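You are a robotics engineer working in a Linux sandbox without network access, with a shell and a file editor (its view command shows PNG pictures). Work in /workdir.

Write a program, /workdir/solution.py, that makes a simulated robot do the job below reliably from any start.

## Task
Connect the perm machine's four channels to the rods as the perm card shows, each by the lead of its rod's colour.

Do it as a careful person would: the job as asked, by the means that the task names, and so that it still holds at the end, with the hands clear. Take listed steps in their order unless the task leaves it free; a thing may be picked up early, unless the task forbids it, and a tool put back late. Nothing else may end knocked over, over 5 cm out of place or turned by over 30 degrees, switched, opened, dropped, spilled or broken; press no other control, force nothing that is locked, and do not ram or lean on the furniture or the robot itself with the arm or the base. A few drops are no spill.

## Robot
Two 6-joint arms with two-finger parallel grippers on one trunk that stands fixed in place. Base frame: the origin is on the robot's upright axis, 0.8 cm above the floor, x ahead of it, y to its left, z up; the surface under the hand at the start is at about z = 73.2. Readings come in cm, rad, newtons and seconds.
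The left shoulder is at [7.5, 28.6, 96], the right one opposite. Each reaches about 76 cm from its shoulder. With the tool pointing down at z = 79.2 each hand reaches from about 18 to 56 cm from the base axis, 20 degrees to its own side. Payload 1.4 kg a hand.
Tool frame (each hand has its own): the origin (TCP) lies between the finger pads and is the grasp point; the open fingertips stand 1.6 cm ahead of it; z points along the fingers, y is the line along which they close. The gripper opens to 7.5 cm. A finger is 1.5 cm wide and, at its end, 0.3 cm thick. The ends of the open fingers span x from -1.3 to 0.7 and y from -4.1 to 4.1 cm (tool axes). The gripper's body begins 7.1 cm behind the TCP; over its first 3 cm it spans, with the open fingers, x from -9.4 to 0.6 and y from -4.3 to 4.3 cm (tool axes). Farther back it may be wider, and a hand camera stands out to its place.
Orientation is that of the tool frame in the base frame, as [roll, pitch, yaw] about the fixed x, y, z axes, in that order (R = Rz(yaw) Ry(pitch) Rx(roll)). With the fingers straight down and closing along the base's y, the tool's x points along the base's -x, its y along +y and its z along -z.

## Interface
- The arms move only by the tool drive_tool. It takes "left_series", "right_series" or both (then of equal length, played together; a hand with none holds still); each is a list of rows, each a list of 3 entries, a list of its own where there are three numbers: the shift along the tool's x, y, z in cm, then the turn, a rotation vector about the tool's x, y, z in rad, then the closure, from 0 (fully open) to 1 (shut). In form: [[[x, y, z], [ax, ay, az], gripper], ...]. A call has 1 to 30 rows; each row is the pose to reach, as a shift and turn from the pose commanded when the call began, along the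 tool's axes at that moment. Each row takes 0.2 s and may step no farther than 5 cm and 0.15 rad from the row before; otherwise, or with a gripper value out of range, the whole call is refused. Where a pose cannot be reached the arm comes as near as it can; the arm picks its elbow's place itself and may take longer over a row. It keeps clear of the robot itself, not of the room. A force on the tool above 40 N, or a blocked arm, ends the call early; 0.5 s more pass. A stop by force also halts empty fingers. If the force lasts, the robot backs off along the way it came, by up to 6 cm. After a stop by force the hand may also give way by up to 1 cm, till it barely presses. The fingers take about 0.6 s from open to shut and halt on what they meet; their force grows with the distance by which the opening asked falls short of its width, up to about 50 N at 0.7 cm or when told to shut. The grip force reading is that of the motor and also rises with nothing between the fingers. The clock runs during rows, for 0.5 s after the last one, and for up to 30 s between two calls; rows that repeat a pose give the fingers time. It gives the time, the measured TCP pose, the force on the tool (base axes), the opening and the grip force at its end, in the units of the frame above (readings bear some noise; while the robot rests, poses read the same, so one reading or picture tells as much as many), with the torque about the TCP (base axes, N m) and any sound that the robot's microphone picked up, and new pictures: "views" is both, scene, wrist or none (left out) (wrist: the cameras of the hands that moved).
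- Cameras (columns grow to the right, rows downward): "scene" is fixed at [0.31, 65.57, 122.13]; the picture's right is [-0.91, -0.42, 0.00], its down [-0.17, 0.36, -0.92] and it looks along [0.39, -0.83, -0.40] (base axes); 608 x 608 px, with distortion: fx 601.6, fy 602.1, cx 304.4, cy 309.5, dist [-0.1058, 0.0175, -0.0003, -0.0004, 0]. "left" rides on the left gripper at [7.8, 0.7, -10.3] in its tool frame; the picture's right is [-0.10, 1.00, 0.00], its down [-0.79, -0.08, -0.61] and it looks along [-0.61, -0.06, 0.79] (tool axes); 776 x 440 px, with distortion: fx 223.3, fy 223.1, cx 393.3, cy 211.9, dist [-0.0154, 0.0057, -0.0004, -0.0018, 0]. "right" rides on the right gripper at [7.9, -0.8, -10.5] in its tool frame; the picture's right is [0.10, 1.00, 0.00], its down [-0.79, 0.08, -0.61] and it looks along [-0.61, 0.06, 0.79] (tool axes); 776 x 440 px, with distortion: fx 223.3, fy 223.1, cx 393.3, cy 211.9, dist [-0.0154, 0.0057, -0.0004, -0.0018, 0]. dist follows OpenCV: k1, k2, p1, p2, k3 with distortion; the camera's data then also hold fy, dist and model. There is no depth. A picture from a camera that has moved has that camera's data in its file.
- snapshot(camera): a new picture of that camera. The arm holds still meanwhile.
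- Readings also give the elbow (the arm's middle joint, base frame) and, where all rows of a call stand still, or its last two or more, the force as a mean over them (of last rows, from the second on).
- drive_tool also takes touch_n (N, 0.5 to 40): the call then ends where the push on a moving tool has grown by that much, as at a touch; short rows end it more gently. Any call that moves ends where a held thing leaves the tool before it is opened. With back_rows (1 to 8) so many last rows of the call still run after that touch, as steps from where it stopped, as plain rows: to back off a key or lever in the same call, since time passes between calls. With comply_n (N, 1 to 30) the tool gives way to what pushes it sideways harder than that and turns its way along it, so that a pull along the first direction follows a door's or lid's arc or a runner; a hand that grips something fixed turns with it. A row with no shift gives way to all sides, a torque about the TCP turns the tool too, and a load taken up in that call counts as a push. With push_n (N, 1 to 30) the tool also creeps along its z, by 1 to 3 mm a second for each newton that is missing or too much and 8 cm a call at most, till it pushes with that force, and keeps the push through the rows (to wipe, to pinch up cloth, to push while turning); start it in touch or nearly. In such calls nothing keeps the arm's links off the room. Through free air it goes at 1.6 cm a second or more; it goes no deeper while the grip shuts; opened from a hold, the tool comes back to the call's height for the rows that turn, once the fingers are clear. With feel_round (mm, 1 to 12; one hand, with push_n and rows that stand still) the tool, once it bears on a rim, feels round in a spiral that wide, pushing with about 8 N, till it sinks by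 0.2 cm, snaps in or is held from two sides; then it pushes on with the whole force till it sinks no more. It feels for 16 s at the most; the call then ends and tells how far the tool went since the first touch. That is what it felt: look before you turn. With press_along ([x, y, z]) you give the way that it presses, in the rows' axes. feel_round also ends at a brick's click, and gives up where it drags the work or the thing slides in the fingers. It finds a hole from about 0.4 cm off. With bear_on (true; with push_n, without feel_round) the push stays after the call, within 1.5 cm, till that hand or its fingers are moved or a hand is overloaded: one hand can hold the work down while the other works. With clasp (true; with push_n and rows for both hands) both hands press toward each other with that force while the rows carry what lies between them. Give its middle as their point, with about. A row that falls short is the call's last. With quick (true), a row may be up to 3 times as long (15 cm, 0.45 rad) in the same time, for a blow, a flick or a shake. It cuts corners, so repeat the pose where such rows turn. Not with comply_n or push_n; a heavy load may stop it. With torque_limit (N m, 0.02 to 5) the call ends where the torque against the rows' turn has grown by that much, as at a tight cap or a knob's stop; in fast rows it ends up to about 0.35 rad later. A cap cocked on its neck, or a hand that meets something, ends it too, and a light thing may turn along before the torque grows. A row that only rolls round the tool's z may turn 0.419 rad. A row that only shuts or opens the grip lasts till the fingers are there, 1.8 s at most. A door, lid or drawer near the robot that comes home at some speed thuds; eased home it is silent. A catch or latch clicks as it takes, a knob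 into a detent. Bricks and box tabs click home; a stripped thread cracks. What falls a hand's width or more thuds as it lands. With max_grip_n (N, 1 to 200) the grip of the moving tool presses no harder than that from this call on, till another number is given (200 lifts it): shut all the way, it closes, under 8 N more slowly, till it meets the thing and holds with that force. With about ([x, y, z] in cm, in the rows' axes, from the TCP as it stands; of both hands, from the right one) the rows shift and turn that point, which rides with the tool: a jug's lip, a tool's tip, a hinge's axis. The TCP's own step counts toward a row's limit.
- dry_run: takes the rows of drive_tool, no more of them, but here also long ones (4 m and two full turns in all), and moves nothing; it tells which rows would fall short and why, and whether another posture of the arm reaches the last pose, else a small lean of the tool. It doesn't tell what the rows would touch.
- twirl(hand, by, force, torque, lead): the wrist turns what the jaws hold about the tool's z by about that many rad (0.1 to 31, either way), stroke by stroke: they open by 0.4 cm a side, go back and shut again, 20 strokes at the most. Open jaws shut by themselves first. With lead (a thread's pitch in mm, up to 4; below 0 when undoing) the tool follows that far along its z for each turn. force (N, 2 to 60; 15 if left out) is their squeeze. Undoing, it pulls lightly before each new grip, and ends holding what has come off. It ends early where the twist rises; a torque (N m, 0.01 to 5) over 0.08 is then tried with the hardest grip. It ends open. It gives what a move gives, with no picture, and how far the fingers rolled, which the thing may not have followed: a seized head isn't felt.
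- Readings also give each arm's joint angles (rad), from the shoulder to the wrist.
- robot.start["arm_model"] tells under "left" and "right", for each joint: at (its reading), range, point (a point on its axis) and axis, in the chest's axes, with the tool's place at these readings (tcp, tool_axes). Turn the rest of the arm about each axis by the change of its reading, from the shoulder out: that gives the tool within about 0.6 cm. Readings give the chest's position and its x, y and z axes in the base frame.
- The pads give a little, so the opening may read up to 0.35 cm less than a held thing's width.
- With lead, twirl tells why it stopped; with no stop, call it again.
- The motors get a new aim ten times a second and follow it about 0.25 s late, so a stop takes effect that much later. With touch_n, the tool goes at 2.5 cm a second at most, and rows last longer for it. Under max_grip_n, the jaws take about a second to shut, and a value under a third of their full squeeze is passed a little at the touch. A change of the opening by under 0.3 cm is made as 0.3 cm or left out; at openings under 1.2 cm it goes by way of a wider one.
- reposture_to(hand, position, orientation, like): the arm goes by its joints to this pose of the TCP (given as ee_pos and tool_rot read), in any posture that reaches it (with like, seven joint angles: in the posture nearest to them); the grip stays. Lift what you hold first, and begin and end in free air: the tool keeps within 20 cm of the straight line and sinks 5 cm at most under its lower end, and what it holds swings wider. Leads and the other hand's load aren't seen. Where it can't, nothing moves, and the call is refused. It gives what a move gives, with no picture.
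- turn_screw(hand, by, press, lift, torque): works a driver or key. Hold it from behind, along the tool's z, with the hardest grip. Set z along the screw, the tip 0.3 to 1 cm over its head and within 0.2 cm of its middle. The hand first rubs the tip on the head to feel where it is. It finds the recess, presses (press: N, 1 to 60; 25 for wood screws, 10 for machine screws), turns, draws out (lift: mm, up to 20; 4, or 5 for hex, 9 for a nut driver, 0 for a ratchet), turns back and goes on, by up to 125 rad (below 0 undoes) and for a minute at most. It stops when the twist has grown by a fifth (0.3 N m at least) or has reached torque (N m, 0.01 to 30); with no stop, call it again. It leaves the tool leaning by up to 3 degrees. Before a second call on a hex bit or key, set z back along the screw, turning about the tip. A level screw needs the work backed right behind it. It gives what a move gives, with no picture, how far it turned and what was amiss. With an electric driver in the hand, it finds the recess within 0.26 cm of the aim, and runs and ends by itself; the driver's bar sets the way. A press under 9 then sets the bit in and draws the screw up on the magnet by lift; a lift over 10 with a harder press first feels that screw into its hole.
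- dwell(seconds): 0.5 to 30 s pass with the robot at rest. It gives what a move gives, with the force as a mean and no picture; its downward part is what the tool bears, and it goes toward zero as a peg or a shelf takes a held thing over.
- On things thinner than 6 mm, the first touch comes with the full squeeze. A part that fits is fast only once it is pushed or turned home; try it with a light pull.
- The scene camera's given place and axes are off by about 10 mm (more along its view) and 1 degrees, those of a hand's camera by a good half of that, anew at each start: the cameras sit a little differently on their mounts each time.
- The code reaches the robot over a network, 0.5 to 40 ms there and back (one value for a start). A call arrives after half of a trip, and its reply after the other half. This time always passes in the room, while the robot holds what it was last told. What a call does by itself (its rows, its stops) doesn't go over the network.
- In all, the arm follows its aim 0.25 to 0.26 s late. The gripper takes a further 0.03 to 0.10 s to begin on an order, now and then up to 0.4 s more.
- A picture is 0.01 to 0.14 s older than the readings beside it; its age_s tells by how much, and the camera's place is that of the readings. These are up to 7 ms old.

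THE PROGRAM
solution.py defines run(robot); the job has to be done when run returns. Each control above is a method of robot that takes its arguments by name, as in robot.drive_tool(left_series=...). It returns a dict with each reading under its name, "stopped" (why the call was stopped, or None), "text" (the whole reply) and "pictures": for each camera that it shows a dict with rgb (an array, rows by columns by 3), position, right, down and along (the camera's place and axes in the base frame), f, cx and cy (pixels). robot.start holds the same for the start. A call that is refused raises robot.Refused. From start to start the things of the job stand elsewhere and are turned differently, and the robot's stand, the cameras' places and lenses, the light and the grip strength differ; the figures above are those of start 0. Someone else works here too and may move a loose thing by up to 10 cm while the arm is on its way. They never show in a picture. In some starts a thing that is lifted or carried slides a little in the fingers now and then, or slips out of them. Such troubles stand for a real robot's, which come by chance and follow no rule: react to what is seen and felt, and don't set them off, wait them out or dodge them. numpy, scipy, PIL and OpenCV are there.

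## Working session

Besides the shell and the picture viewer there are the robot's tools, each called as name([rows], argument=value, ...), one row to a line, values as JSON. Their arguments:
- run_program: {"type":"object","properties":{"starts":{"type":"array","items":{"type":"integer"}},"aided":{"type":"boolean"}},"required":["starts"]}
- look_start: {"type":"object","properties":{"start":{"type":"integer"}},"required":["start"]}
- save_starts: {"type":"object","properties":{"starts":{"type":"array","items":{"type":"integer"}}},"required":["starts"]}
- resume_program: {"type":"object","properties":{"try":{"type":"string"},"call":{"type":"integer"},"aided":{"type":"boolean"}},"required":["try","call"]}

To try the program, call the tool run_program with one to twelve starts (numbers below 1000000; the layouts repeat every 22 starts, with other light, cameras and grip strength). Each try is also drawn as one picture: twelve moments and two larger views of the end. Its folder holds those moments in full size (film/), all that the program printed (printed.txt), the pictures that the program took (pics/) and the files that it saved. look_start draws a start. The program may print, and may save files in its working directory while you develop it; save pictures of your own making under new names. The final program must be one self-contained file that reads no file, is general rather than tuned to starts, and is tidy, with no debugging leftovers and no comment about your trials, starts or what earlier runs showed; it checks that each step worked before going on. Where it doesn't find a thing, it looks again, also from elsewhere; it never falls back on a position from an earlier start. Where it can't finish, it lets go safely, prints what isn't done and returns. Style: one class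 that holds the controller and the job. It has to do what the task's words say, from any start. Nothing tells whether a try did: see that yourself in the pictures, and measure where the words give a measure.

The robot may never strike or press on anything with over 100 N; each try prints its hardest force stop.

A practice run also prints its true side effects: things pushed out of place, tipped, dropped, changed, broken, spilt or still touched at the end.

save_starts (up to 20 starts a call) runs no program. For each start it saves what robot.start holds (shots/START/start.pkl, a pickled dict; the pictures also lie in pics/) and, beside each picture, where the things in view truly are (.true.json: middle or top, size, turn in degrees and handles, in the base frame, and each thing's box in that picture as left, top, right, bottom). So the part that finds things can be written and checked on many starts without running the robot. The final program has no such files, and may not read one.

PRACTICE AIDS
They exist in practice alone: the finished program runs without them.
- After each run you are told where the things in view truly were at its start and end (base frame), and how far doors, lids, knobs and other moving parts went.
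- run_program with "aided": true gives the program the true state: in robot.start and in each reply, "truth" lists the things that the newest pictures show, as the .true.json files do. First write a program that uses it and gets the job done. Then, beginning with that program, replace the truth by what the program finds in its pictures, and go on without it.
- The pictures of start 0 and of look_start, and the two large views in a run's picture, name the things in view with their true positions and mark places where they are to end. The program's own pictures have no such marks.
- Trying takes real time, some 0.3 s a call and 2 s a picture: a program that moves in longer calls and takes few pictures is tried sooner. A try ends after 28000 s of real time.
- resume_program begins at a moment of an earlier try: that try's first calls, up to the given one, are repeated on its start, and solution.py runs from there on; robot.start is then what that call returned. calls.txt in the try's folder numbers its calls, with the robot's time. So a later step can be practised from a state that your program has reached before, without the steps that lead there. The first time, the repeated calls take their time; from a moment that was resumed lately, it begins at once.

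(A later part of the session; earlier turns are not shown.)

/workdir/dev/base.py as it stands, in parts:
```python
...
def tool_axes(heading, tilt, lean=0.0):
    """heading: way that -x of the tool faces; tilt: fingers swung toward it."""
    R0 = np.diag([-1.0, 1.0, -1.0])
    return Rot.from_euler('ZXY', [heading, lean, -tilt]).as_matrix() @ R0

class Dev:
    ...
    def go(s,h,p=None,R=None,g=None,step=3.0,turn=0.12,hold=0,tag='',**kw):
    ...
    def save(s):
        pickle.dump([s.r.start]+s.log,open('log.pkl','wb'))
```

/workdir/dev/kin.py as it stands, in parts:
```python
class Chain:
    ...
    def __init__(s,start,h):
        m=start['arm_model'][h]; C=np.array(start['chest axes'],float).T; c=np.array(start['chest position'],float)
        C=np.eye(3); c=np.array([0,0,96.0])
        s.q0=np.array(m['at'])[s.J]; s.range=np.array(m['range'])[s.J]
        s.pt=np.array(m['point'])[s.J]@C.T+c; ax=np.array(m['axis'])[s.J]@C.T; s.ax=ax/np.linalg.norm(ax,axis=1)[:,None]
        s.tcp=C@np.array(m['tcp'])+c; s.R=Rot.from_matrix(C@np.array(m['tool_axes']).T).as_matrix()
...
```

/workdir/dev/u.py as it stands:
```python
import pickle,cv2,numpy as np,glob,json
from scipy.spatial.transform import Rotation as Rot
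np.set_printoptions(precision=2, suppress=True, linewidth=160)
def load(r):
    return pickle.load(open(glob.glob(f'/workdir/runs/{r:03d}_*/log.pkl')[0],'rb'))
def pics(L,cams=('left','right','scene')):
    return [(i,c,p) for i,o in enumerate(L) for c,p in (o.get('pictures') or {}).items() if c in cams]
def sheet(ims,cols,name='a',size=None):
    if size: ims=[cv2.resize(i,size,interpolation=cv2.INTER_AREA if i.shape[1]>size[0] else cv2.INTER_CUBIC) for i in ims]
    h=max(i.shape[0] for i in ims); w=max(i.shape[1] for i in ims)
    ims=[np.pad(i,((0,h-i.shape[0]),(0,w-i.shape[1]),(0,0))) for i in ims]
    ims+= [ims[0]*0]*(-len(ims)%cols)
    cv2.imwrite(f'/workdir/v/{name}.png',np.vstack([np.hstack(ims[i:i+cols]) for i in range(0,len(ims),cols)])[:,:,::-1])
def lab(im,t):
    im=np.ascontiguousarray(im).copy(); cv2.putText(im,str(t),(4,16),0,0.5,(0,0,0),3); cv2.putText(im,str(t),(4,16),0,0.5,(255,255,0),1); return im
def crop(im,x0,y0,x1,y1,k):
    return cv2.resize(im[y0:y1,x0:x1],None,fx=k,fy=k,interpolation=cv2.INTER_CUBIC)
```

```bash
cd /workdir; head -28 runs/005_start0/printed.txt | cut -c1-700; cd dev;  python3 -c "
from u import *
L=load(5)
for o in L[1:16]: print(o['left_joint angles'],o['left_ee_pos'],o['left_tool_rot'])
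"
```

```text
[0]  left t=4.0 cmd [36  3 84] err [ 0.2 -0.4  0.7] rot [-0.6  0.2 -0.3] F [1.8, -0.3, 2.9] w 7.5 0.0 
{'stopped': None, 'text': 'left hand would fall short: row 2 (row 2: the arm is stretched; short by 60.5 cm and 0.0 rad; no clear posture reaches the last pose from here)', 'left hand would fall short': 'row 2 (row 2: the arm is stretched; short by 60.5 cm and 0.0 rad; no clear posture reaches the last pose from here)', 'truth': [{'name': 'red lead', 'centre': [31.9, -18.0, 73.5], 'corners': [[34.9, -38.7, 73.9], [34.9, -38.7, 73.9], [28.6, 2.7, 73.9], [28.6, 2.7, 73.9]], 'top_z': 73.9}, {'name': 'red plug', 'centre': [28.3, 5.0, 73.9], 'size': [1.4, 1.4, 5.2], 'yaw': -171.0, 'tilt': 90, 'foot_top_z': [73.2, 74.6]}, {'name': 'red plug', 'centre': [35.2, -41.0, 73.9], 'size': [1.4, 1.4, 5.2],
0 [ -2.5  -7.3 -25.1  24.5 -11.5  -4.2] [1.1, -0.8, 2.7] [0.07, 0.1, -0.08]
4 [ -0.1  -5.6 -24.   25.3  -6.8   1.1] [0.6, 0.5, 1.7] [0.0, 0.08, -0.04]
8 [  2.8  -5.6 -13.2  24.8  -5.7   0.4] [0.4, 0.2, 3.0] [0.02, 0.1, -0.07]
12 [ 6.9 -2.7 -7.4 23.5 -1.4  7.2] [1.3, 0.4, 3.4] [0.0, 0.08, -0.05]
16 [12.   5.5 -4.3 26.   5.3 14.3] [1.0, 0.1, 2.3] [-0.06, 0.07, -0.05]
20 [15.8  3.7  8.4 22.1  7.1 12.2] [1.1, 0.1, 2.1] [-0.01, 0.05, -0.07]
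24 [19.3 10.   6.2 27.2 12.3 19.9] [0.1, 1.3, 1.6] [-0.04, 0.06, -0.06]
28 [23.  11.5 18.6 24.  14.9 20.5] [0.3, 1.0, 2.1] [-0.04, 0.08, -0.03]
32 [26.1 17.8 18.2 25.5 20.2 26.1] [1.2, 0.4, 1.8] [-0.07, 0.04, -0.05]
36 [29.2 18.7 23.6 24.2 23.3 25.1] [0.7, 0.9, 1.8] [-0.07, 0.02, -0.04]
40 [33.1 21.3 28.7 26.8 30.  33.2] [2.3, 0.7, 1.1] [-0.06, 0.05, -0.03]
44 [35.5 25.8 37.8 25.9 30.5 31.8] [1.3, 0.8, 2.6] [-0.04, 0.05, -0.04]
48 [40.4 33.8 37.8 29.9 36.6 41.8] [0.6, 0.5, 1.6] [-0.06, 0.08, -0.08]
44 [37.8 34.7 36.5 33.5 36.3 40.3] [-1.2, 1.7, 1.6] [-0.08, -0.04, 0.03]
40 [35.5 33.9 38.3 32.2 36.2 39.9] [1.1, 0.8, 0.9] [-0.03, -0.01, -0.02]
36 [34.6 34.3 37.1 34.  36.6 41.3] [-0.9, 2.6, 0.4] [-0.07, -0.04, 0.02]
32 [33.7 35.2 36.4 33.1 36.3 40.1] [-1.8, 2.5, 0.1] [-0.05, -0.01, 0.0]
28 [33.2 34.1 37.3 32.  36.2 35.4] [-1.5, 0.6, -1.5] [-0.02, -0.01, 0.06]
24 [30.  34.3 35.9 34.1 36.7 35.9] [-0.7, 0.7, -0.6] [0.01, -0.04, 0.04]
20 [26.3 32.9 38.2 26.1 34.2 22.2] [-1.0, 0.7, -1.4] [0.01, -0.01, 0.07]
16 [21.  32.8 29.1 28.2 28.2 23.7] [-1.3, 0.9, -2.7] [0.0, -0.03, 0.04]
12 [17.  33.  22.3 25.6 27.  16.6] [-0.6, -1.4, -1.8] [0.04, 0.02, 0.01]
8 [14.7 31.7 22.5 23.9 25.2 16. ] [-0.7, 0.1, -3.0] [0.03, -0.02, 0.06]
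4 [12.1 23.3 20.8 12.7 21.2  9.7] [-0.6, -2.1, -2.4] [0.06, 0.03, 0.05]
0 [ 7.1 24.  19.9 12.4 18.4  9.2] [-1.9, 0.0, -2.9] [0.05, 0.0, 0.05]
-4 [ 0.7 19.4 18.   2.8  9.  -0.6] [-1.0, -1.0, -3.3] [0.05, 0.01, 0.04]
[0.922, 0.382, 0.0, 2.025, 0.286, 2.234, 0.92] [36.23, 2.59, 84.72] [-3.129, 0.78, -2.981]
[0.922, 0.382, 0.0, 2.025, 0.286, 2.234, 0.92] [36.23, 2.59, 84.72] [-3.129, 0.78, -2.981]
[0.923, 0.384, 0.0, 2.03, 0.284, 2.238, 0.923] [36.17, 2.61, 84.65] [-3.131, 0.782, -2.979]
[0.925, 0.382, 0.0, 2.04, 0.284, 2.239, 0.923] [35.87, 2.84, 84.36] [3.138, 0.778, -2.992]
[0.93, 0.386, 0.0, 2.044, 0.284, 2.243, 0.93] [35.68, 2.91, 84.13] [3.133, 0.778, -2.993]
[0.935, 0.394, 0.0, 2.047, 0.284, 2.25, 0.937] [35.46, 3.02, 83.77] [3.119, 0.777, -3.0]
[0.939, 0.394, 0.0, 2.058, 0.284, 2.251, 0.937] [35.16, 3.23, 83.53] [3.107, 0.775, -3.013]
[0.942, 0.4, 0.0, 2.058, 0.286, 2.257, 0.942] [35.06, 3.24, 83.36] [3.1, 0.775, -3.014]
[0.946, 0.401, 0.0, 2.068, 0.286, 2.258, 0.944] [34.75, 3.49, 83.02] [3.086, 0.772, -3.026]
[0.948, 0.408, 0.0, 2.068, 0.286, 2.264, 0.949] [34.67, 3.52, 82.83] [3.079, 0.773, -3.028]
[0.951, 0.408, 0.0, 2.073, 0.286, 2.267, 0.949] [34.51, 3.62, 82.69] [3.07, 0.773, -3.037]
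[0.955, 0.41, 0.0, 2.08, 0.288, 2.272, 0.956] [34.32, 3.78, 82.5] [3.061, 0.774, -3.039]
[0.958, 0.415, 0.0, 2.089, 0.288, 2.274, 0.956] [34.04, 4.04, 82.12] [3.044, 0.768, -3.054]
[0.963, 0.424, 0.0, 2.089, 0.29, 2.279, 0.965] [33.87, 4.09, 81.86] [3.035, 0.768, -3.056]
[0.962, 0.424, 0.0, 2.089, 0.293, 2.279, 0.963] [33.91, 4.2, 81.84] [3.03, 0.766, -3.058]
```

```bash
cd /workdir; cat > dev/e3.py <<'EOF'
def run(robot):
    d=Dev(robot); D=np.radians
    import io,contextlib
    try:
      with contextlib.redirect_stdout(io.StringIO()):
        d.go('right',[32,-28,98],tool_axes(0,D(20)),views='wrist',hold=3)
        T={t['name']:t for t in robot.start['truth']+d.last['truth']}
        d.go('left',[32,15,98],tool_axes(0,D(20)),views='wrist',hold=3)
        T.update({t['name']:t for t in d.last['truth']})
        z0=T['perm machine']['foot_top_z'][0]
        for h,name,sg in (('left','perm machine',1),('right','perm rod holder',-1)):
            o='right' if h=='left' else 'left'
            d.go(o,[30,-sg*48,100],tool_axes(0,D(10)))
            t=T[name]; a=D(t['yaw']+90); Rz=Rot.from_euler('z',a).as_matrix()
            c=np.array([*t['centre'][:2],z0])+Rz@[-6,0,0]
            for (x,y,z,hd,tl,g) in [(-14,0,16,0,30,0),(-12,0,14,0,45,1),(-6,0,15,0,50,1),(-4,0,14,0,45,1),(-7,0,9,0,45,1),(-6,0,6.5,0,45,.8),(-6,6,6.5,0,45,.8),(-6,-6,6.5,0,45,.6),(-6,0,6.5,0,45,.8),
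                                  (-14,0,14,0,10,1),(-15,0,10,0,0,1),(-13,sg*8,14,-sg*25,35,1),(-13,-sg*8,14,sg*30,35,1),(-12,-sg*10,10,sg*55,45,1),(-11,-sg*14,8,sg*75,45,1),(-11,-sg*14,8,sg*80,10,1),(-14,0,16,0,30,0)]:
                d.go(h,c+Rz@[x,y,z],tool_axes(a+D(hd),D(tl)),g=g,hold=5,views='wrist')
            d.go(h,[30,sg*25,100],tool_axes(0,D(10)),hold=3,views='wrist')
        d.go('left',[34,4,92],tool_axes(0,D(45)),g=1)
        d.go('right',[35,-12,100],tool_axes(D(90),D(50)),g=0,hold=5,views='wrist')
        d.go('right',[35,-5,93],tool_axes(D(90),D(50)),g=0,hold=5,views='wrist')
        d.go('right',[35,-7,102],tool_axes(D(90),D(65)),g=0,hold=5,views='both')
    finally:
        d.save()
EOF
cat dev/base.py dev/kin.py dev/e3.py > solution.py
```

```text
(no output)
```

run_program(starts=[0,3,13], aided=true)

```text
start 0: the program ran to its end; ended at 102 s after 44 calls; force stops 0; side effects: none; picture: runs/006_start0/film.png
truly, at the start (base frame, cm): red lead middle [31.9, -18.0, 73.5]; red plug middle [28.3, 5.0, 73.9], turned -171.0 degrees; red plug middle [35.2, -41.0, 73.9], turned -171.0 degrees; blue lead middle [33.8, -3.5, 73.5]; blue plug middle [30.8, 19.6, 73.9], turned -173.0 degrees; blue plug middle [36.6, -26.6, 73.9], turned -173.0 degrees; yellow lead middle [45.5, -21.0, 73.5]; yellow plug middle [38.6, 1.2, 73.9], turned -163.0 degrees; yellow plug middle [52.3, -43.3, 73.9], turned -163.0 degrees; green lead middle [40.8, -8.8, 73.5]; green plug middle [37.8, 14.3, 73.9], turned -173.0 degrees; green plug middle [43.4, -32.0, 73.9], turned -173.0 degrees; perm machine middle [52.7, 3.3, 79.0], turned -81.0 degrees; perm rod holder middle [54.0, -22.1, 76.6], turned -85.0 degrees
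truly, at the end (base frame, cm): red lead middle [31.9, -18.0, 73.5]; red plug middle [28.3, 5.0, 73.9], turned -171.0 degrees; red plug middle [35.2, -41.0, 73.9], turned -171.0 degrees; blue lead middle [33.8, -3.5, 73.5]; blue plug middle [30.8, 19.6, 73.9], turned -173.0 degrees; blue plug middle [36.6, -26.6, 73.9], turned -173.0 degrees; yellow lead middle [45.5, -21.0, 73.5]; yellow plug middle [38.6, 1.2, 73.9], turned -163.0 degrees; yellow plug middle [52.3, -43.3, 73.9], turned -163.0 degrees; green lead middle [40.8, -8.8, 73.5]; green plug middle [37.8, 14.3, 73.9], turned -173.0 degrees; green plug middle [43.4, -32.0, 73.9], turned -173.0 degrees; perm machine middle [52.7, 3.3, 79.0], turned -81.0 degrees; perm rod holder middle [54.0, -22.1, 76.6], turned -85.0 degrees

start 3: the program ran to its end; ended at 104 s after 44 calls; force stops 0; side effects: none; picture: runs/006_start3/film.png
truly, at the start (base frame, cm): red lead middle [35.3, -5.0, 74.5]; red plug middle [33.9, 17.6, 74.7], turned -160.0 degrees; red plug middle [33.2, -28.1, 74.7], turned -178.0 degrees; blue lead middle [33.0, 10.1, 74.3]; blue plug middle [30.5, 33.0, 74.7], turned -174.0 degrees; blue plug middle [35.5, -12.7, 74.7], turned 176.0 degrees; yellow lead middle [37.5, 1.1, 74.3]; yellow plug middle [35.4, 24.3, 74.7], turned -175.0 degrees; yellow plug middle [39.3, -22.1, 74.7], turned -175.0 degrees; green lead middle [44.4, 2.0, 74.3]; green plug middle [42.2, 25.2, 74.7], turned -175.0 degrees; green plug middle [46.4, -21.2, 74.7], turned -175.0 degrees; perm machine middle [55.5, 8.3, 79.9], turned -90.0 degrees; perm rod holder middle [56.4, -15.2, 77.4], turned -91.0 degrees
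truly, at the end (base frame, cm): red lead middle [35.3, -5.0, 74.5]; red plug middle [33.9, 17.6, 74.7], turned -160.0 degrees; red plug middle [33.2, -28.1, 74.7], turned -178.0 degrees; blue lead middle [33.0, 10.1, 74.3]; blue plug middle [30.5, 33.0, 74.7], turned -174.0 degrees; blue plug middle [35.5, -12.7, 74.7], turned 176.0 degrees; yellow lead middle [37.5, 1.1, 74.3]; yellow plug middle [35.4, 24.3, 74.7], turned -175.0 degrees; yellow plug middle [39.3, -22.1, 74.7], turned -175.0 degrees; green lead middle [44.4, 2.0, 74.3]; green plug middle [42.2, 25.2, 74.7], turned -175.0 degrees; green plug middle [46.4, -21.2, 74.7], turned -175.0 degrees; perm machine middle [55.5, 8.3, 79.9], turned -90.0 degrees; perm rod holder middle [56.4, -15.2, 77.4], turned -91.0 degrees

start 13: the program ran to its end; ended at 99 s after 44 calls; force stops 0; side effects: none; picture: runs/006_start13/film.png
truly, at the start (base frame, cm): red lead middle [37.3, -12.5, 75.0]; red plug middle [40.5, 10.5, 75.4], turned 172.0 degrees; red plug middle [33.8, -35.6, 75.4], turned 172.0 degrees; blue lead middle [43.4, -12.0, 75.0]; blue plug middle [46.8, 11.0, 75.4], turned 171.0 degrees; blue plug middle [39.8, -35.0, 75.4], turned 171.0 degrees; yellow lead middle [52.9, -29.3, 75.0]; yellow plug middle [49.1, -6.4, 75.4], turned -170.0 degrees; yellow plug middle [56.6, -52.3, 75.4], turned -170.0 degrees; green lead middle [49.3, -17.3, 75.0]; green plug middle [52.4, 5.8, 75.4], turned 172.0 degrees; green plug middle [45.9, -40.3, 75.4], turned 172.0 degrees; perm rod holder middle [59.2, -30.9, 78.2], turned -101.0 degrees; perm machine middle [62.0, -6.4, 80.6], turned -94.0 degrees
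truly, at the end (base frame, cm): red lead middle [37.3, -12.5, 75.0]; red plug middle [40.5, 10.5, 75.4], turned 172.0 degrees; red plug middle [33.8, -35.6, 75.4], turned 172.0 degrees; blue lead middle [43.4, -12.0, 75.0]; blue plug middle [46.8, 11.0, 75.4], turned 171.0 degrees; blue plug middle [39.8, -35.0, 75.4], turned 171.0 degrees; yellow lead middle [52.9, -29.3, 75.0]; yellow plug middle [49.2, -6.3, 75.4], turned -170.0 degrees; yellow plug middle [56.6, -52.3, 75.4], turned -170.0 degrees; green lead middle [49.2, -17.3, 75.0]; green plug middle [52.4, 5.8, 75.4], turned 172.0 degrees; green plug middle [45.9, -40.3, 75.4], turned 172.0 degrees; perm machine middle [62.0, -6.4, 80.6], turned -94.0 degrees; perm rod holder middle [59.2, -30.9, 78.2], turned -101.0 degrees
```

```bash
cd /workdir/dev; sed -i "s#def load(r):#def load(r,s='*'):#; s#{r:03d}_\*/log#{r:03d}_start{s}/log#" u.py; python3 -c "
from u import *
L=load(6,0); P=pics(L[1:],('left','right'))
print([(i+1,c[0]) for i,c,p in P])
g=lambda i,c: lab(L[i]['pictures'][c]['rgb'][::-1,::-1],i)
sheet([g(7,'left'),g(9,'left'),g(26,'right'),g(28,'right'),g(42,'right'),g(43,'right'),g(44,'right'),g(18,'left')],2)
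"
```

```text
[(1, 'r'), (2, 'l'), (4, 'l'), (5, 'l'), (6, 'l'), (7, 'l'), (8, 'l'), (9, 'l'), (10, 'l'), (11, 'l'), (12, 'l'), (13, 'l'), (14, 'l'), (15, 'l'), (16, 'l'), (17, 'l'), (18, 'l'), (19, 'l'), (20, 'l'), (21, 'l'), (23, 'r'), (24, 'r'), (25, 'r'), (26, 'r'), (27, 'r'), (28, 'r'), (29, 'r'), (30, 'r'), (31, 'r'), (32, 'r'), (33, 'r'), (34, 'r'), (35, 'r'), (36, 'r'), (37, 'r'), (38, 'r'), (39, 'r'), (40, 'r'), (42, 'r'), (43, 'r'), (44, 'r')]
```

View /workdir/v/a.png

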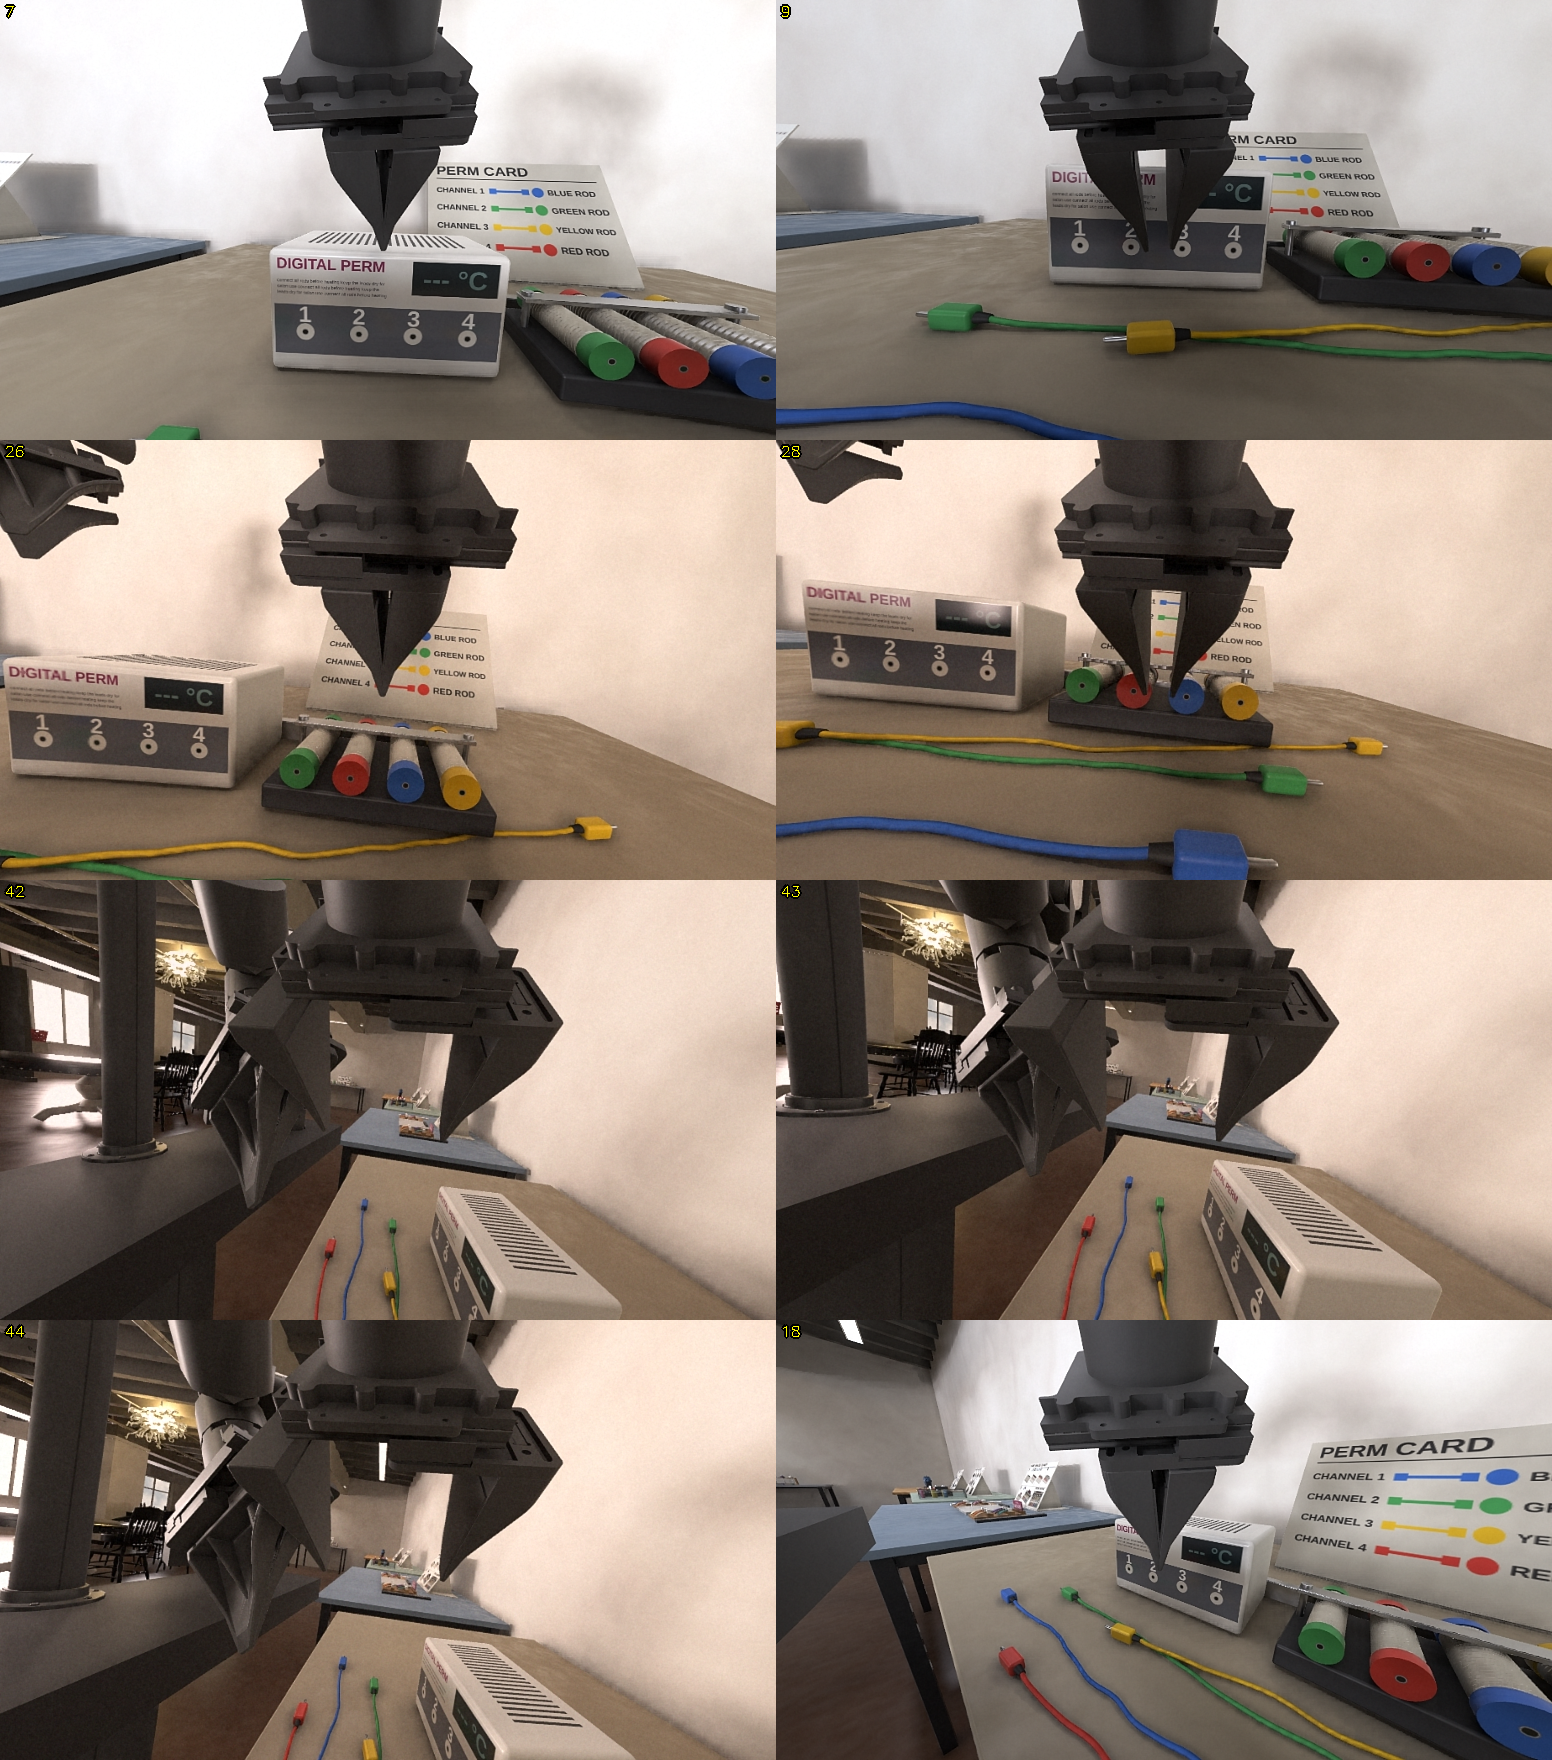

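```bash
cd /workdir/dev; cat > vis.py <<'EOF'
from u import *
exec(open('/workdir/dev/kin.py').read())
from scipy import ndimage as ndi
def rot(v): return cv2.Rodrigues(np.asarray(v,float))[0]
class Cam:
    def __init__(s,p):
        s.rgb=p['rgb'].astype(np.float32); s.K=np.array([[p['f'],0,p['cx']],[0,p['fy'],p['cy']],[0,0,1]]); s.dist=np.array(p['dist'],float)
        s.c=np.array(p['position'],float); s.R=Rot.from_matrix(np.array([p['right'],p['down'],p['along']]).T).as_matrix()
    def pix(s,P):
        Q=(np.asarray(P,float)-s.c)@s.R; z=np.maximum(Q[...,2],0.5); x=Q[...,0]/z; y=Q[...,1]/z
        k1,k2,p1,p2,k3=s.dist; r=np.minimum(x*x+y*y,5); k=1+r*(k1+r*(k2+r*k3))
        return np.stack([s.K[0,0]*(x*k+2*p1*x*y+p2*(r+2*x*x))+s.K[0,2],s.K[1,1]*(y*k+p1*(r+2*y*y)+2*p2*x*y)+s.K[1,2]],-1)
    def ray(s,uv):
        n=cv2.undistortPoints(np.asarray(uv,float).reshape(-1,1,2),s.K,s.dist).reshape(-1,2)
        return np.c_[n,np.ones(len(n))]@s.R.T
    def at(s,uv,img=None):
        uv=uv.astype(np.float32)
        return cv2.remap(s.rgb if img is None else img,uv[...,0],uv[...,1],cv2.INTER_LINEAR,borderMode=cv2.BORDER_REPLICATE)
W={'light':np.ones(3)/3,'dark':-np.ones(3)/3,'red':np.array([1,-1.2,0]),'green':np.array([-.8,1,0]),'blue':np.array([-.7,0,1]),'yellow':np.array([.4,.5,-1.2])}
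def outline(cam,P,step=2.5):
    uv=cam.pix(P); i=cv2.convexHull(uv.astype(np.float32),returnPoints=False).ravel(); i=np.r_[i,i[0]]
    s=np.r_[0,np.cumsum(np.linalg.norm(np.diff(uv[i],axis=0),axis=1))]
    t=np.linspace(0,s[-1],int(np.clip(s[-1]/step,12,160)),endpoint=False)
    f=lambda t: np.stack([np.interp(t%s[-1],s,P[i,k]) for k in range(3)],-1)
    Q=f(t); d=cam.pix(f(t+.7))-cam.pix(f(t-.7)); d/=np.linalg.norm(d,axis=1)[:,None]+1e-9
    j=np.clip(np.searchsorted(s,t,'right')-1,0,len(i)-2)
    return Q,np.c_[d[:,1],-d[:,0]],(i[j],i[j+1],(t-s[j])/(s[j+1]-s[j]+1e-9))
def edges(cam,Q,n,w,r):
    uv=cam.pix(Q); t=np.arange(-r-2,r+2.01,0.5)
    prof=cam.at(uv[:,None]+t[None,:,None]*n[:,None])@w
    g=-ndi.gaussian_filter1d(prof,1.6,axis=1,order=1,mode='nearest')*2
    sc=g*np.exp(-.5*(t/r)**2); sc[:,1:-1][(g[:,1:-1]<g[:,2:])|(g[:,1:-1]<g[:,:-2])]=0; sc[:,:3]=0; sc[:,-3:]=0
    k=np.clip(sc.argmax(1),1,len(t)-2); I=np.arange(len(k)); a,b,c=g[I,k-1],g[I,k],g[I,k+1]
    off=t[k]+.25*(a-c)/np.minimum(a-2*b+c,-1e-6)
    h,wd=cam.rgb.shape[:2]
    ins=(uv[:,0]>3)&(uv[:,0]<wd-4)&(uv[:,1]>3)&(uv[:,1]<h-4)
    return off,np.where((sc.max(1)>0),b,0),ins
def disc(x,y,z,r,n=24):
    a=np.arange(n)*2*np.pi/n; return np.c_[np.full(n,x),y+r*np.cos(a),z+r*np.sin(a)]
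def rect(x,y0,y1,z0,z1): return np.array([[x,y0,z0],[x,y1,z0],[x,y1,z1],[x,y0,z1]],float)
def grad(cam,Q,n):
    return np.stack([((cam.pix(Q+.01*e)-cam.pix(Q-.01*e))*n).sum(1)/.02 for e in np.eye(3)],-1)
EOF
python3 -c "
from vis import *
L=load(6,0)
for i in (42,43,44): print(L[i]['stopped'])
cam=Cam(L[7]['pictures']['left'])
up=lambda p: np.array([775,439.])-np.array(p,float)
uv=up([(305.3,331),(358.7,333.5),(413,336.2),(467.5,338.5),(273,303.5),(504.5,312),(499.5,361.5),(276,350.5),(413.5,262),(502,264.5),(498,297.5),(412,294.5)])
a=np.radians(9); R=rot([0,0,a]); o=np.array([52.7,3.3,73.2])+R@[-6,0,0]
d=cam.ray(uv)@R; c=(cam.c-o)@R
print(c+d*(-c[0]/d[:,:1]))
cam=Cam(L[26]['pictures']['right'])
uv=up([(296.7,331.5),(350.5,338.3),(405,345.3),(462,352.3),(262,345),(262,366),(496,376),(494,396)])
a=np.radians(5); R=rot([0,0,a]); o=np.array([54,-22.1,73.2])+R@[-6,0,0]
d=cam.ray(uv)@R; c=(cam.c-o)@R
print(c+d*(-c[0]/d[:,:1]))
g=lambda i,c: L[i]['pictures'][c]['rgb'][::-1,::-1]
sheet([crop(g(26,'right'),250,260,520,410,3.4),crop(g(18,'left'),480,240,776,400,3.1),crop(g(33,'right'),250,60,520,210,3.4),crop(L[44]['pictures']['scene']['rgb'],150,60,450,400,1.5)],2)
"
```

```text
None
None
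None
[[ 0.    6.54  6.4 ]
 [ 0.    2.37  5.82]
 [ 0.   -1.98  5.18]
 [ 0.   -6.48  4.55]
 [ 0.    8.77  8.85]
 [ 0.   -9.62  6.58]
 [ 0.   -9.2   2.21]
 [ 0.    8.99  4.96]
 [ 0.   -2.29 11.34]
 [ 0.   -9.4  10.61]
 [ 0.   -9.07  7.87]
 [ 0.   -2.05  8.71]]
[[ 0.    7.14  3.96]
 [ 0.    2.45  3.85]
 [ 0.   -2.17  3.72]
 [ 0.   -6.87  3.61]
 [ 0.   10.26  2.34]
 [ 0.   10.27  0.31]
 [ 0.   -9.84  1.79]
 [ 0.   -9.91 -0.06]]
```

View /workdir/v/a.png

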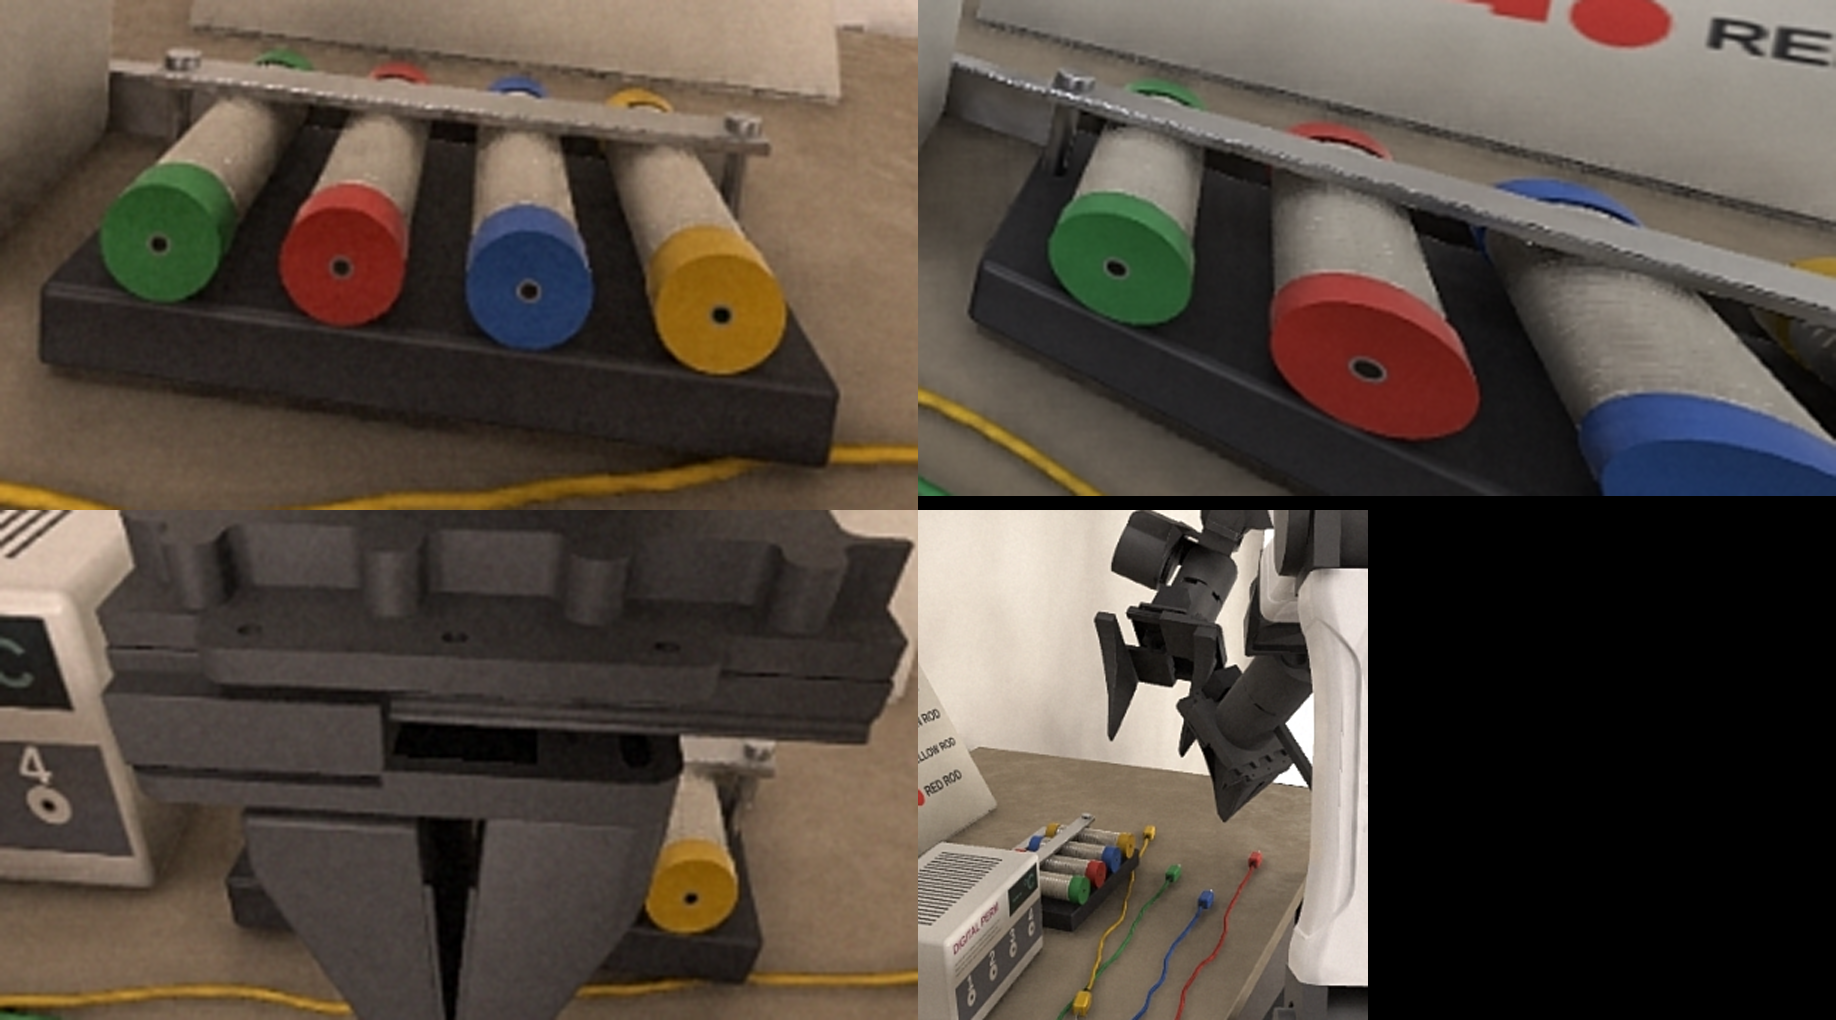

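```bash
cd /workdir/dev; python3 -c "
from vis import *
for s in (0,3,13):
  L=load(6,s)
  for i,o in enumerate(L[1:],1):
    for h in ('left','right'):
        e=np.array(o[h+'_ee_pos'])-o['cmd'][h][0]
        ex=[k for k in o if k not in L[1] ]
        if np.linalg.norm(e)>1.8 or (ex and h=='left'): print(s,i,h,o['cmd'][h][0],e,o['stopped'],[(k,str(o[k])[:150]) for k in ex if 'allow' not in k]) if (np.linalg.norm(e)>1.8 and i%4==0) or [k for k in ex if 'allow' not in k] else 0
L=load(6,0)
ims=[]
for i,h in ((0,'right'),(0,'left')):
    o=L[i]; cam=Cam(o['pictures'][h]); R=Rot.from_euler('xyz',o[h+'_tool_rot']).as_matrix(); p=np.array(o[h+'_ee_pos'])
    im=crop((255*(cam.rgb/255)**.6).astype(np.uint8),200,160,570,380,5)
    for sg in (1,-1):
      for P in [(0.6,3.75,1.6),(-.6,3.75,1.6),(0.6,3.75,-4.9),(0.6,5.85,-4.9),(-5,3.75,-2.5),(-9.4,3.75,-4.9)]:
        u=cam.pix(p+R@(np.array(P)*[1,sg,1])); cv2.circle(im,tuple(((u-[200,160]+.5)*5).astype(int)),4,(255,0,0),-1)
    ims.append(im)
sheet(ims[:1],1)
"
```

```text
0 17 left [36.49 -9.39 83.2 ] [-0.92  1.68  3.79] None [('left hand out of reach, approached as far as the arm can', 'row 1 (row 1: joint 4 at its end (1 is at the shoulder); short by 0.3 cm and 0.035 rad)')]
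0 18 left [ 38.1  -13.19  81.2 ] [-2.59  5.48  5.74] None [('left hand out of reach, approached as far as the arm can', 'row 1 (row 1: joint 4 at its end (1 is at the shoulder); short by 1.5 cm and 0.105 rad)')]
0 20 left [32.95  0.17 89.2 ] [7.78 6.2  2.67] None []
0 21 left [ 30.  25. 100.] [21.48 -3.11 -1.95] None [('left hand out of reach, approached as far as the arm can', 'row 8 (row 8: joint 4 at its end (1 is at the shoulder); short by 2.5 cm and 0.035 rad)')]
0 22 left [ 30.  48. 100.] [ 21.53 -25.49  -2.13] None [('left hand out of reach, approached as far as the arm can', 'row 1 (row 1: joint 4 at its end (1 is at the shoulder); short by 2.0 cm and 0.0 rad)')]
0 24 left [ 30.  48. 100.] [ 21.5  -25.47  -2.13] None []
0 28 left [ 30.  48. 100.] [ 21.5  -25.47  -2.14] None []
0 32 left [ 30.  48. 100.] [ 21.5  -25.47  -2.14] None []
0 36 left [ 30.  48. 100.] [ 21.49 -25.47  -2.14] None []
0 37 left [ 30.  48. 100.] [ 21.49 -25.46  -2.14] None [('right hand out of reach, approached as far as the arm can', 'row 3 (row 3: joint 6 at its end (1 is at the shoulder); short by 1.3 cm and 0.105 rad)')]
0 40 left [ 30.  48. 100.] [ 21.49 -25.46  -2.14] None []
0 40 right [ 30. -25. 100.] [ 1.2  -1.75 -0.01] None []
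0 44 left [34.  4. 92.] [ -5.17 -15.69   0.87] None []
0 44 right [ 35.  -7. 102.] [ 2.09 -4.58 -3.3 ] None []
3 18 left [38.5 -5.7 82. ] [-0.87  3.99  2.34] None [('left hand out of reach, approached as far as the arm can', 'row 1 (row 1: joint 4, 6 at its end (1 is at the shoulder); short by 1.5 cm and 0.122 rad)')]
3 20 left [35.5  8.3 90. ] [4.08 4.07 1.43] None []
3 22 left [ 30.  48. 100.] [15.44 -4.98  1.93] None [('left hand out of reach, approached as far as the arm can', 'row 5 (row 5: joint 4 at its end (1 is at the shoulder); short by 1.0 cm and 0.0 rad)')]
3 24 left [ 30.  48. 100.] [15.48 -5.    1.92] None []
3 28 left [ 30.  48. 100.] [15.48 -5.01  1.93] None []
3 32 left [ 30.  48. 100.] [15.48 -5.01  1.92] None []
3 36 left [ 30.  48. 100.] [15.48 -5.01  1.93] None []
3 37 left [ 30.  48. 100.] [15.48 -5.01  1.93] None [('right hand out of reach, approached as far as the arm can', 'row 1 (row 1: joint 6 at its end (1 is at the shoulder); short by 0.4 cm and 0.035 rad)')]
3 37 right [39.65 -0.91 82.  ] [-0.21 -2.96  1.8 ] None [('right hand out of reach, approached as far as the arm can', 'row 1 (row 1: joint 6 at its end (1 is at the shoulder); short by 0.4 cm and 0.035 rad)')]
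3 40 left [ 30.  48. 100.] [15.48 -5.01  1.93] None []
3 40 right [ 30. -25. 100.] [ 5.65 -4.71  1.44] None []
3 44 left [34.  4. 92.] [-0.79 -3.68  1.74] None []
3 44 right [ 35.  -7. 102.] [ 0.69 -4.16  1.32] None []
13 14 left [41.05 -4.94 84.7 ] [0.18 0.2  1.06] None [('left hand out of reach, approached as far as the arm can', 'row 2 (row 2: joint 4 at its end (1 is at the shoulder); short by 1.0 cm and 0.052 rad)')]
13 16 left [ 42.49 -13.06  88.7 ] [0.17 1.7  1.74] None [('left hand out of reach, approached as far as the arm can', "row 8 (row 8: the arm can't take that pose from this posture; short by 2.0 cm and 0.105 rad)")]
13 17 left [ 43.35 -15.12  84.7 ] [-0.74  4.05  5.94] None [('left hand out of reach, approached as far as the arm can', "row 1 (row 1: the arm can't take that pose from this posture; short by 1.0 cm and 0.105 rad)")]
13 18 left [ 44.06 -19.18  82.7 ] [-1.51  8.37  7.41] None [('left hand out of reach, approached as far as the arm can', "row 1 (row 1: the arm can't take that pose from this posture; short by 1.5 cm and 0.105 rad)")]
13 19 left [ 44.06 -19.18  82.7 ] [-1.55  8.44  7.77] None [('left hand out of reach, approached as far as the arm can', "row 1 (row 1: the arm can't take that pose from this posture; short by 0.1 cm and 0.087 rad)")]
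13 20 left [42.05 -5.   90.7 ] [ 5.89  2.1  10.63] None []
13 21 left [ 30.  25. 100.] [ 22.37 -17.56  10.83] None [('left hand out of reach, approached as far as the arm can', "row 5 (row 5: the arm can't take that pose from this posture; short by 0.5 cm and 0.0 rad)")]
13 22 left [ 30.  48. 100.] [ 22.14 -40.44  11.03] None [('left hand out of reach, approached as far as the arm can', "row 1 (row 1: the arm can't take that pose from this posture; short by 2.7 cm and 0.0 rad)")]
13 24 left [ 30.  48. 100.] [ 22.15 -40.44  11.06] None []
13 28 left [ 30.  48. 100.] [ 22.15 -40.44  11.06] None []
13 32 left [ 30.  48. 100.] [ 22.16 -40.43  11.07] None []
13 36 left [ 30.  48. 100.] [ 22.16 -40.43  11.07] None []
13 37 left [ 30.  48. 100.] [ 22.16 -40.42  11.07] None [('right hand out of reach, approached as far as the arm can', 'row 3 (row 3: joint 6 at its end (1 is at the shoulder); short by 1.6 cm and 0.122 rad)')]
13 37 right [ 45.18 -13.91  82.7 ] [-0.21 -1.71  1.13] None [('right hand out of reach, approached as far as the arm can', 'row 3 (row 3: joint 6 at its end (1 is at the shoulder); short by 1.6 cm and 0.122 rad)')]
13 40 left [ 30.  48. 100.] [ 22.16 -40.42  11.07] None []
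13 40 right [ 30. -25. 100.] [ 0.87 -3.49 -0.21] None []
13 44 left [34.  4. 92.] [ -8.27 -22.09  -5.77] None []
13 44 right [ 35.  -7. 102.] [-1.27 -3.1  -0.37] None []
```

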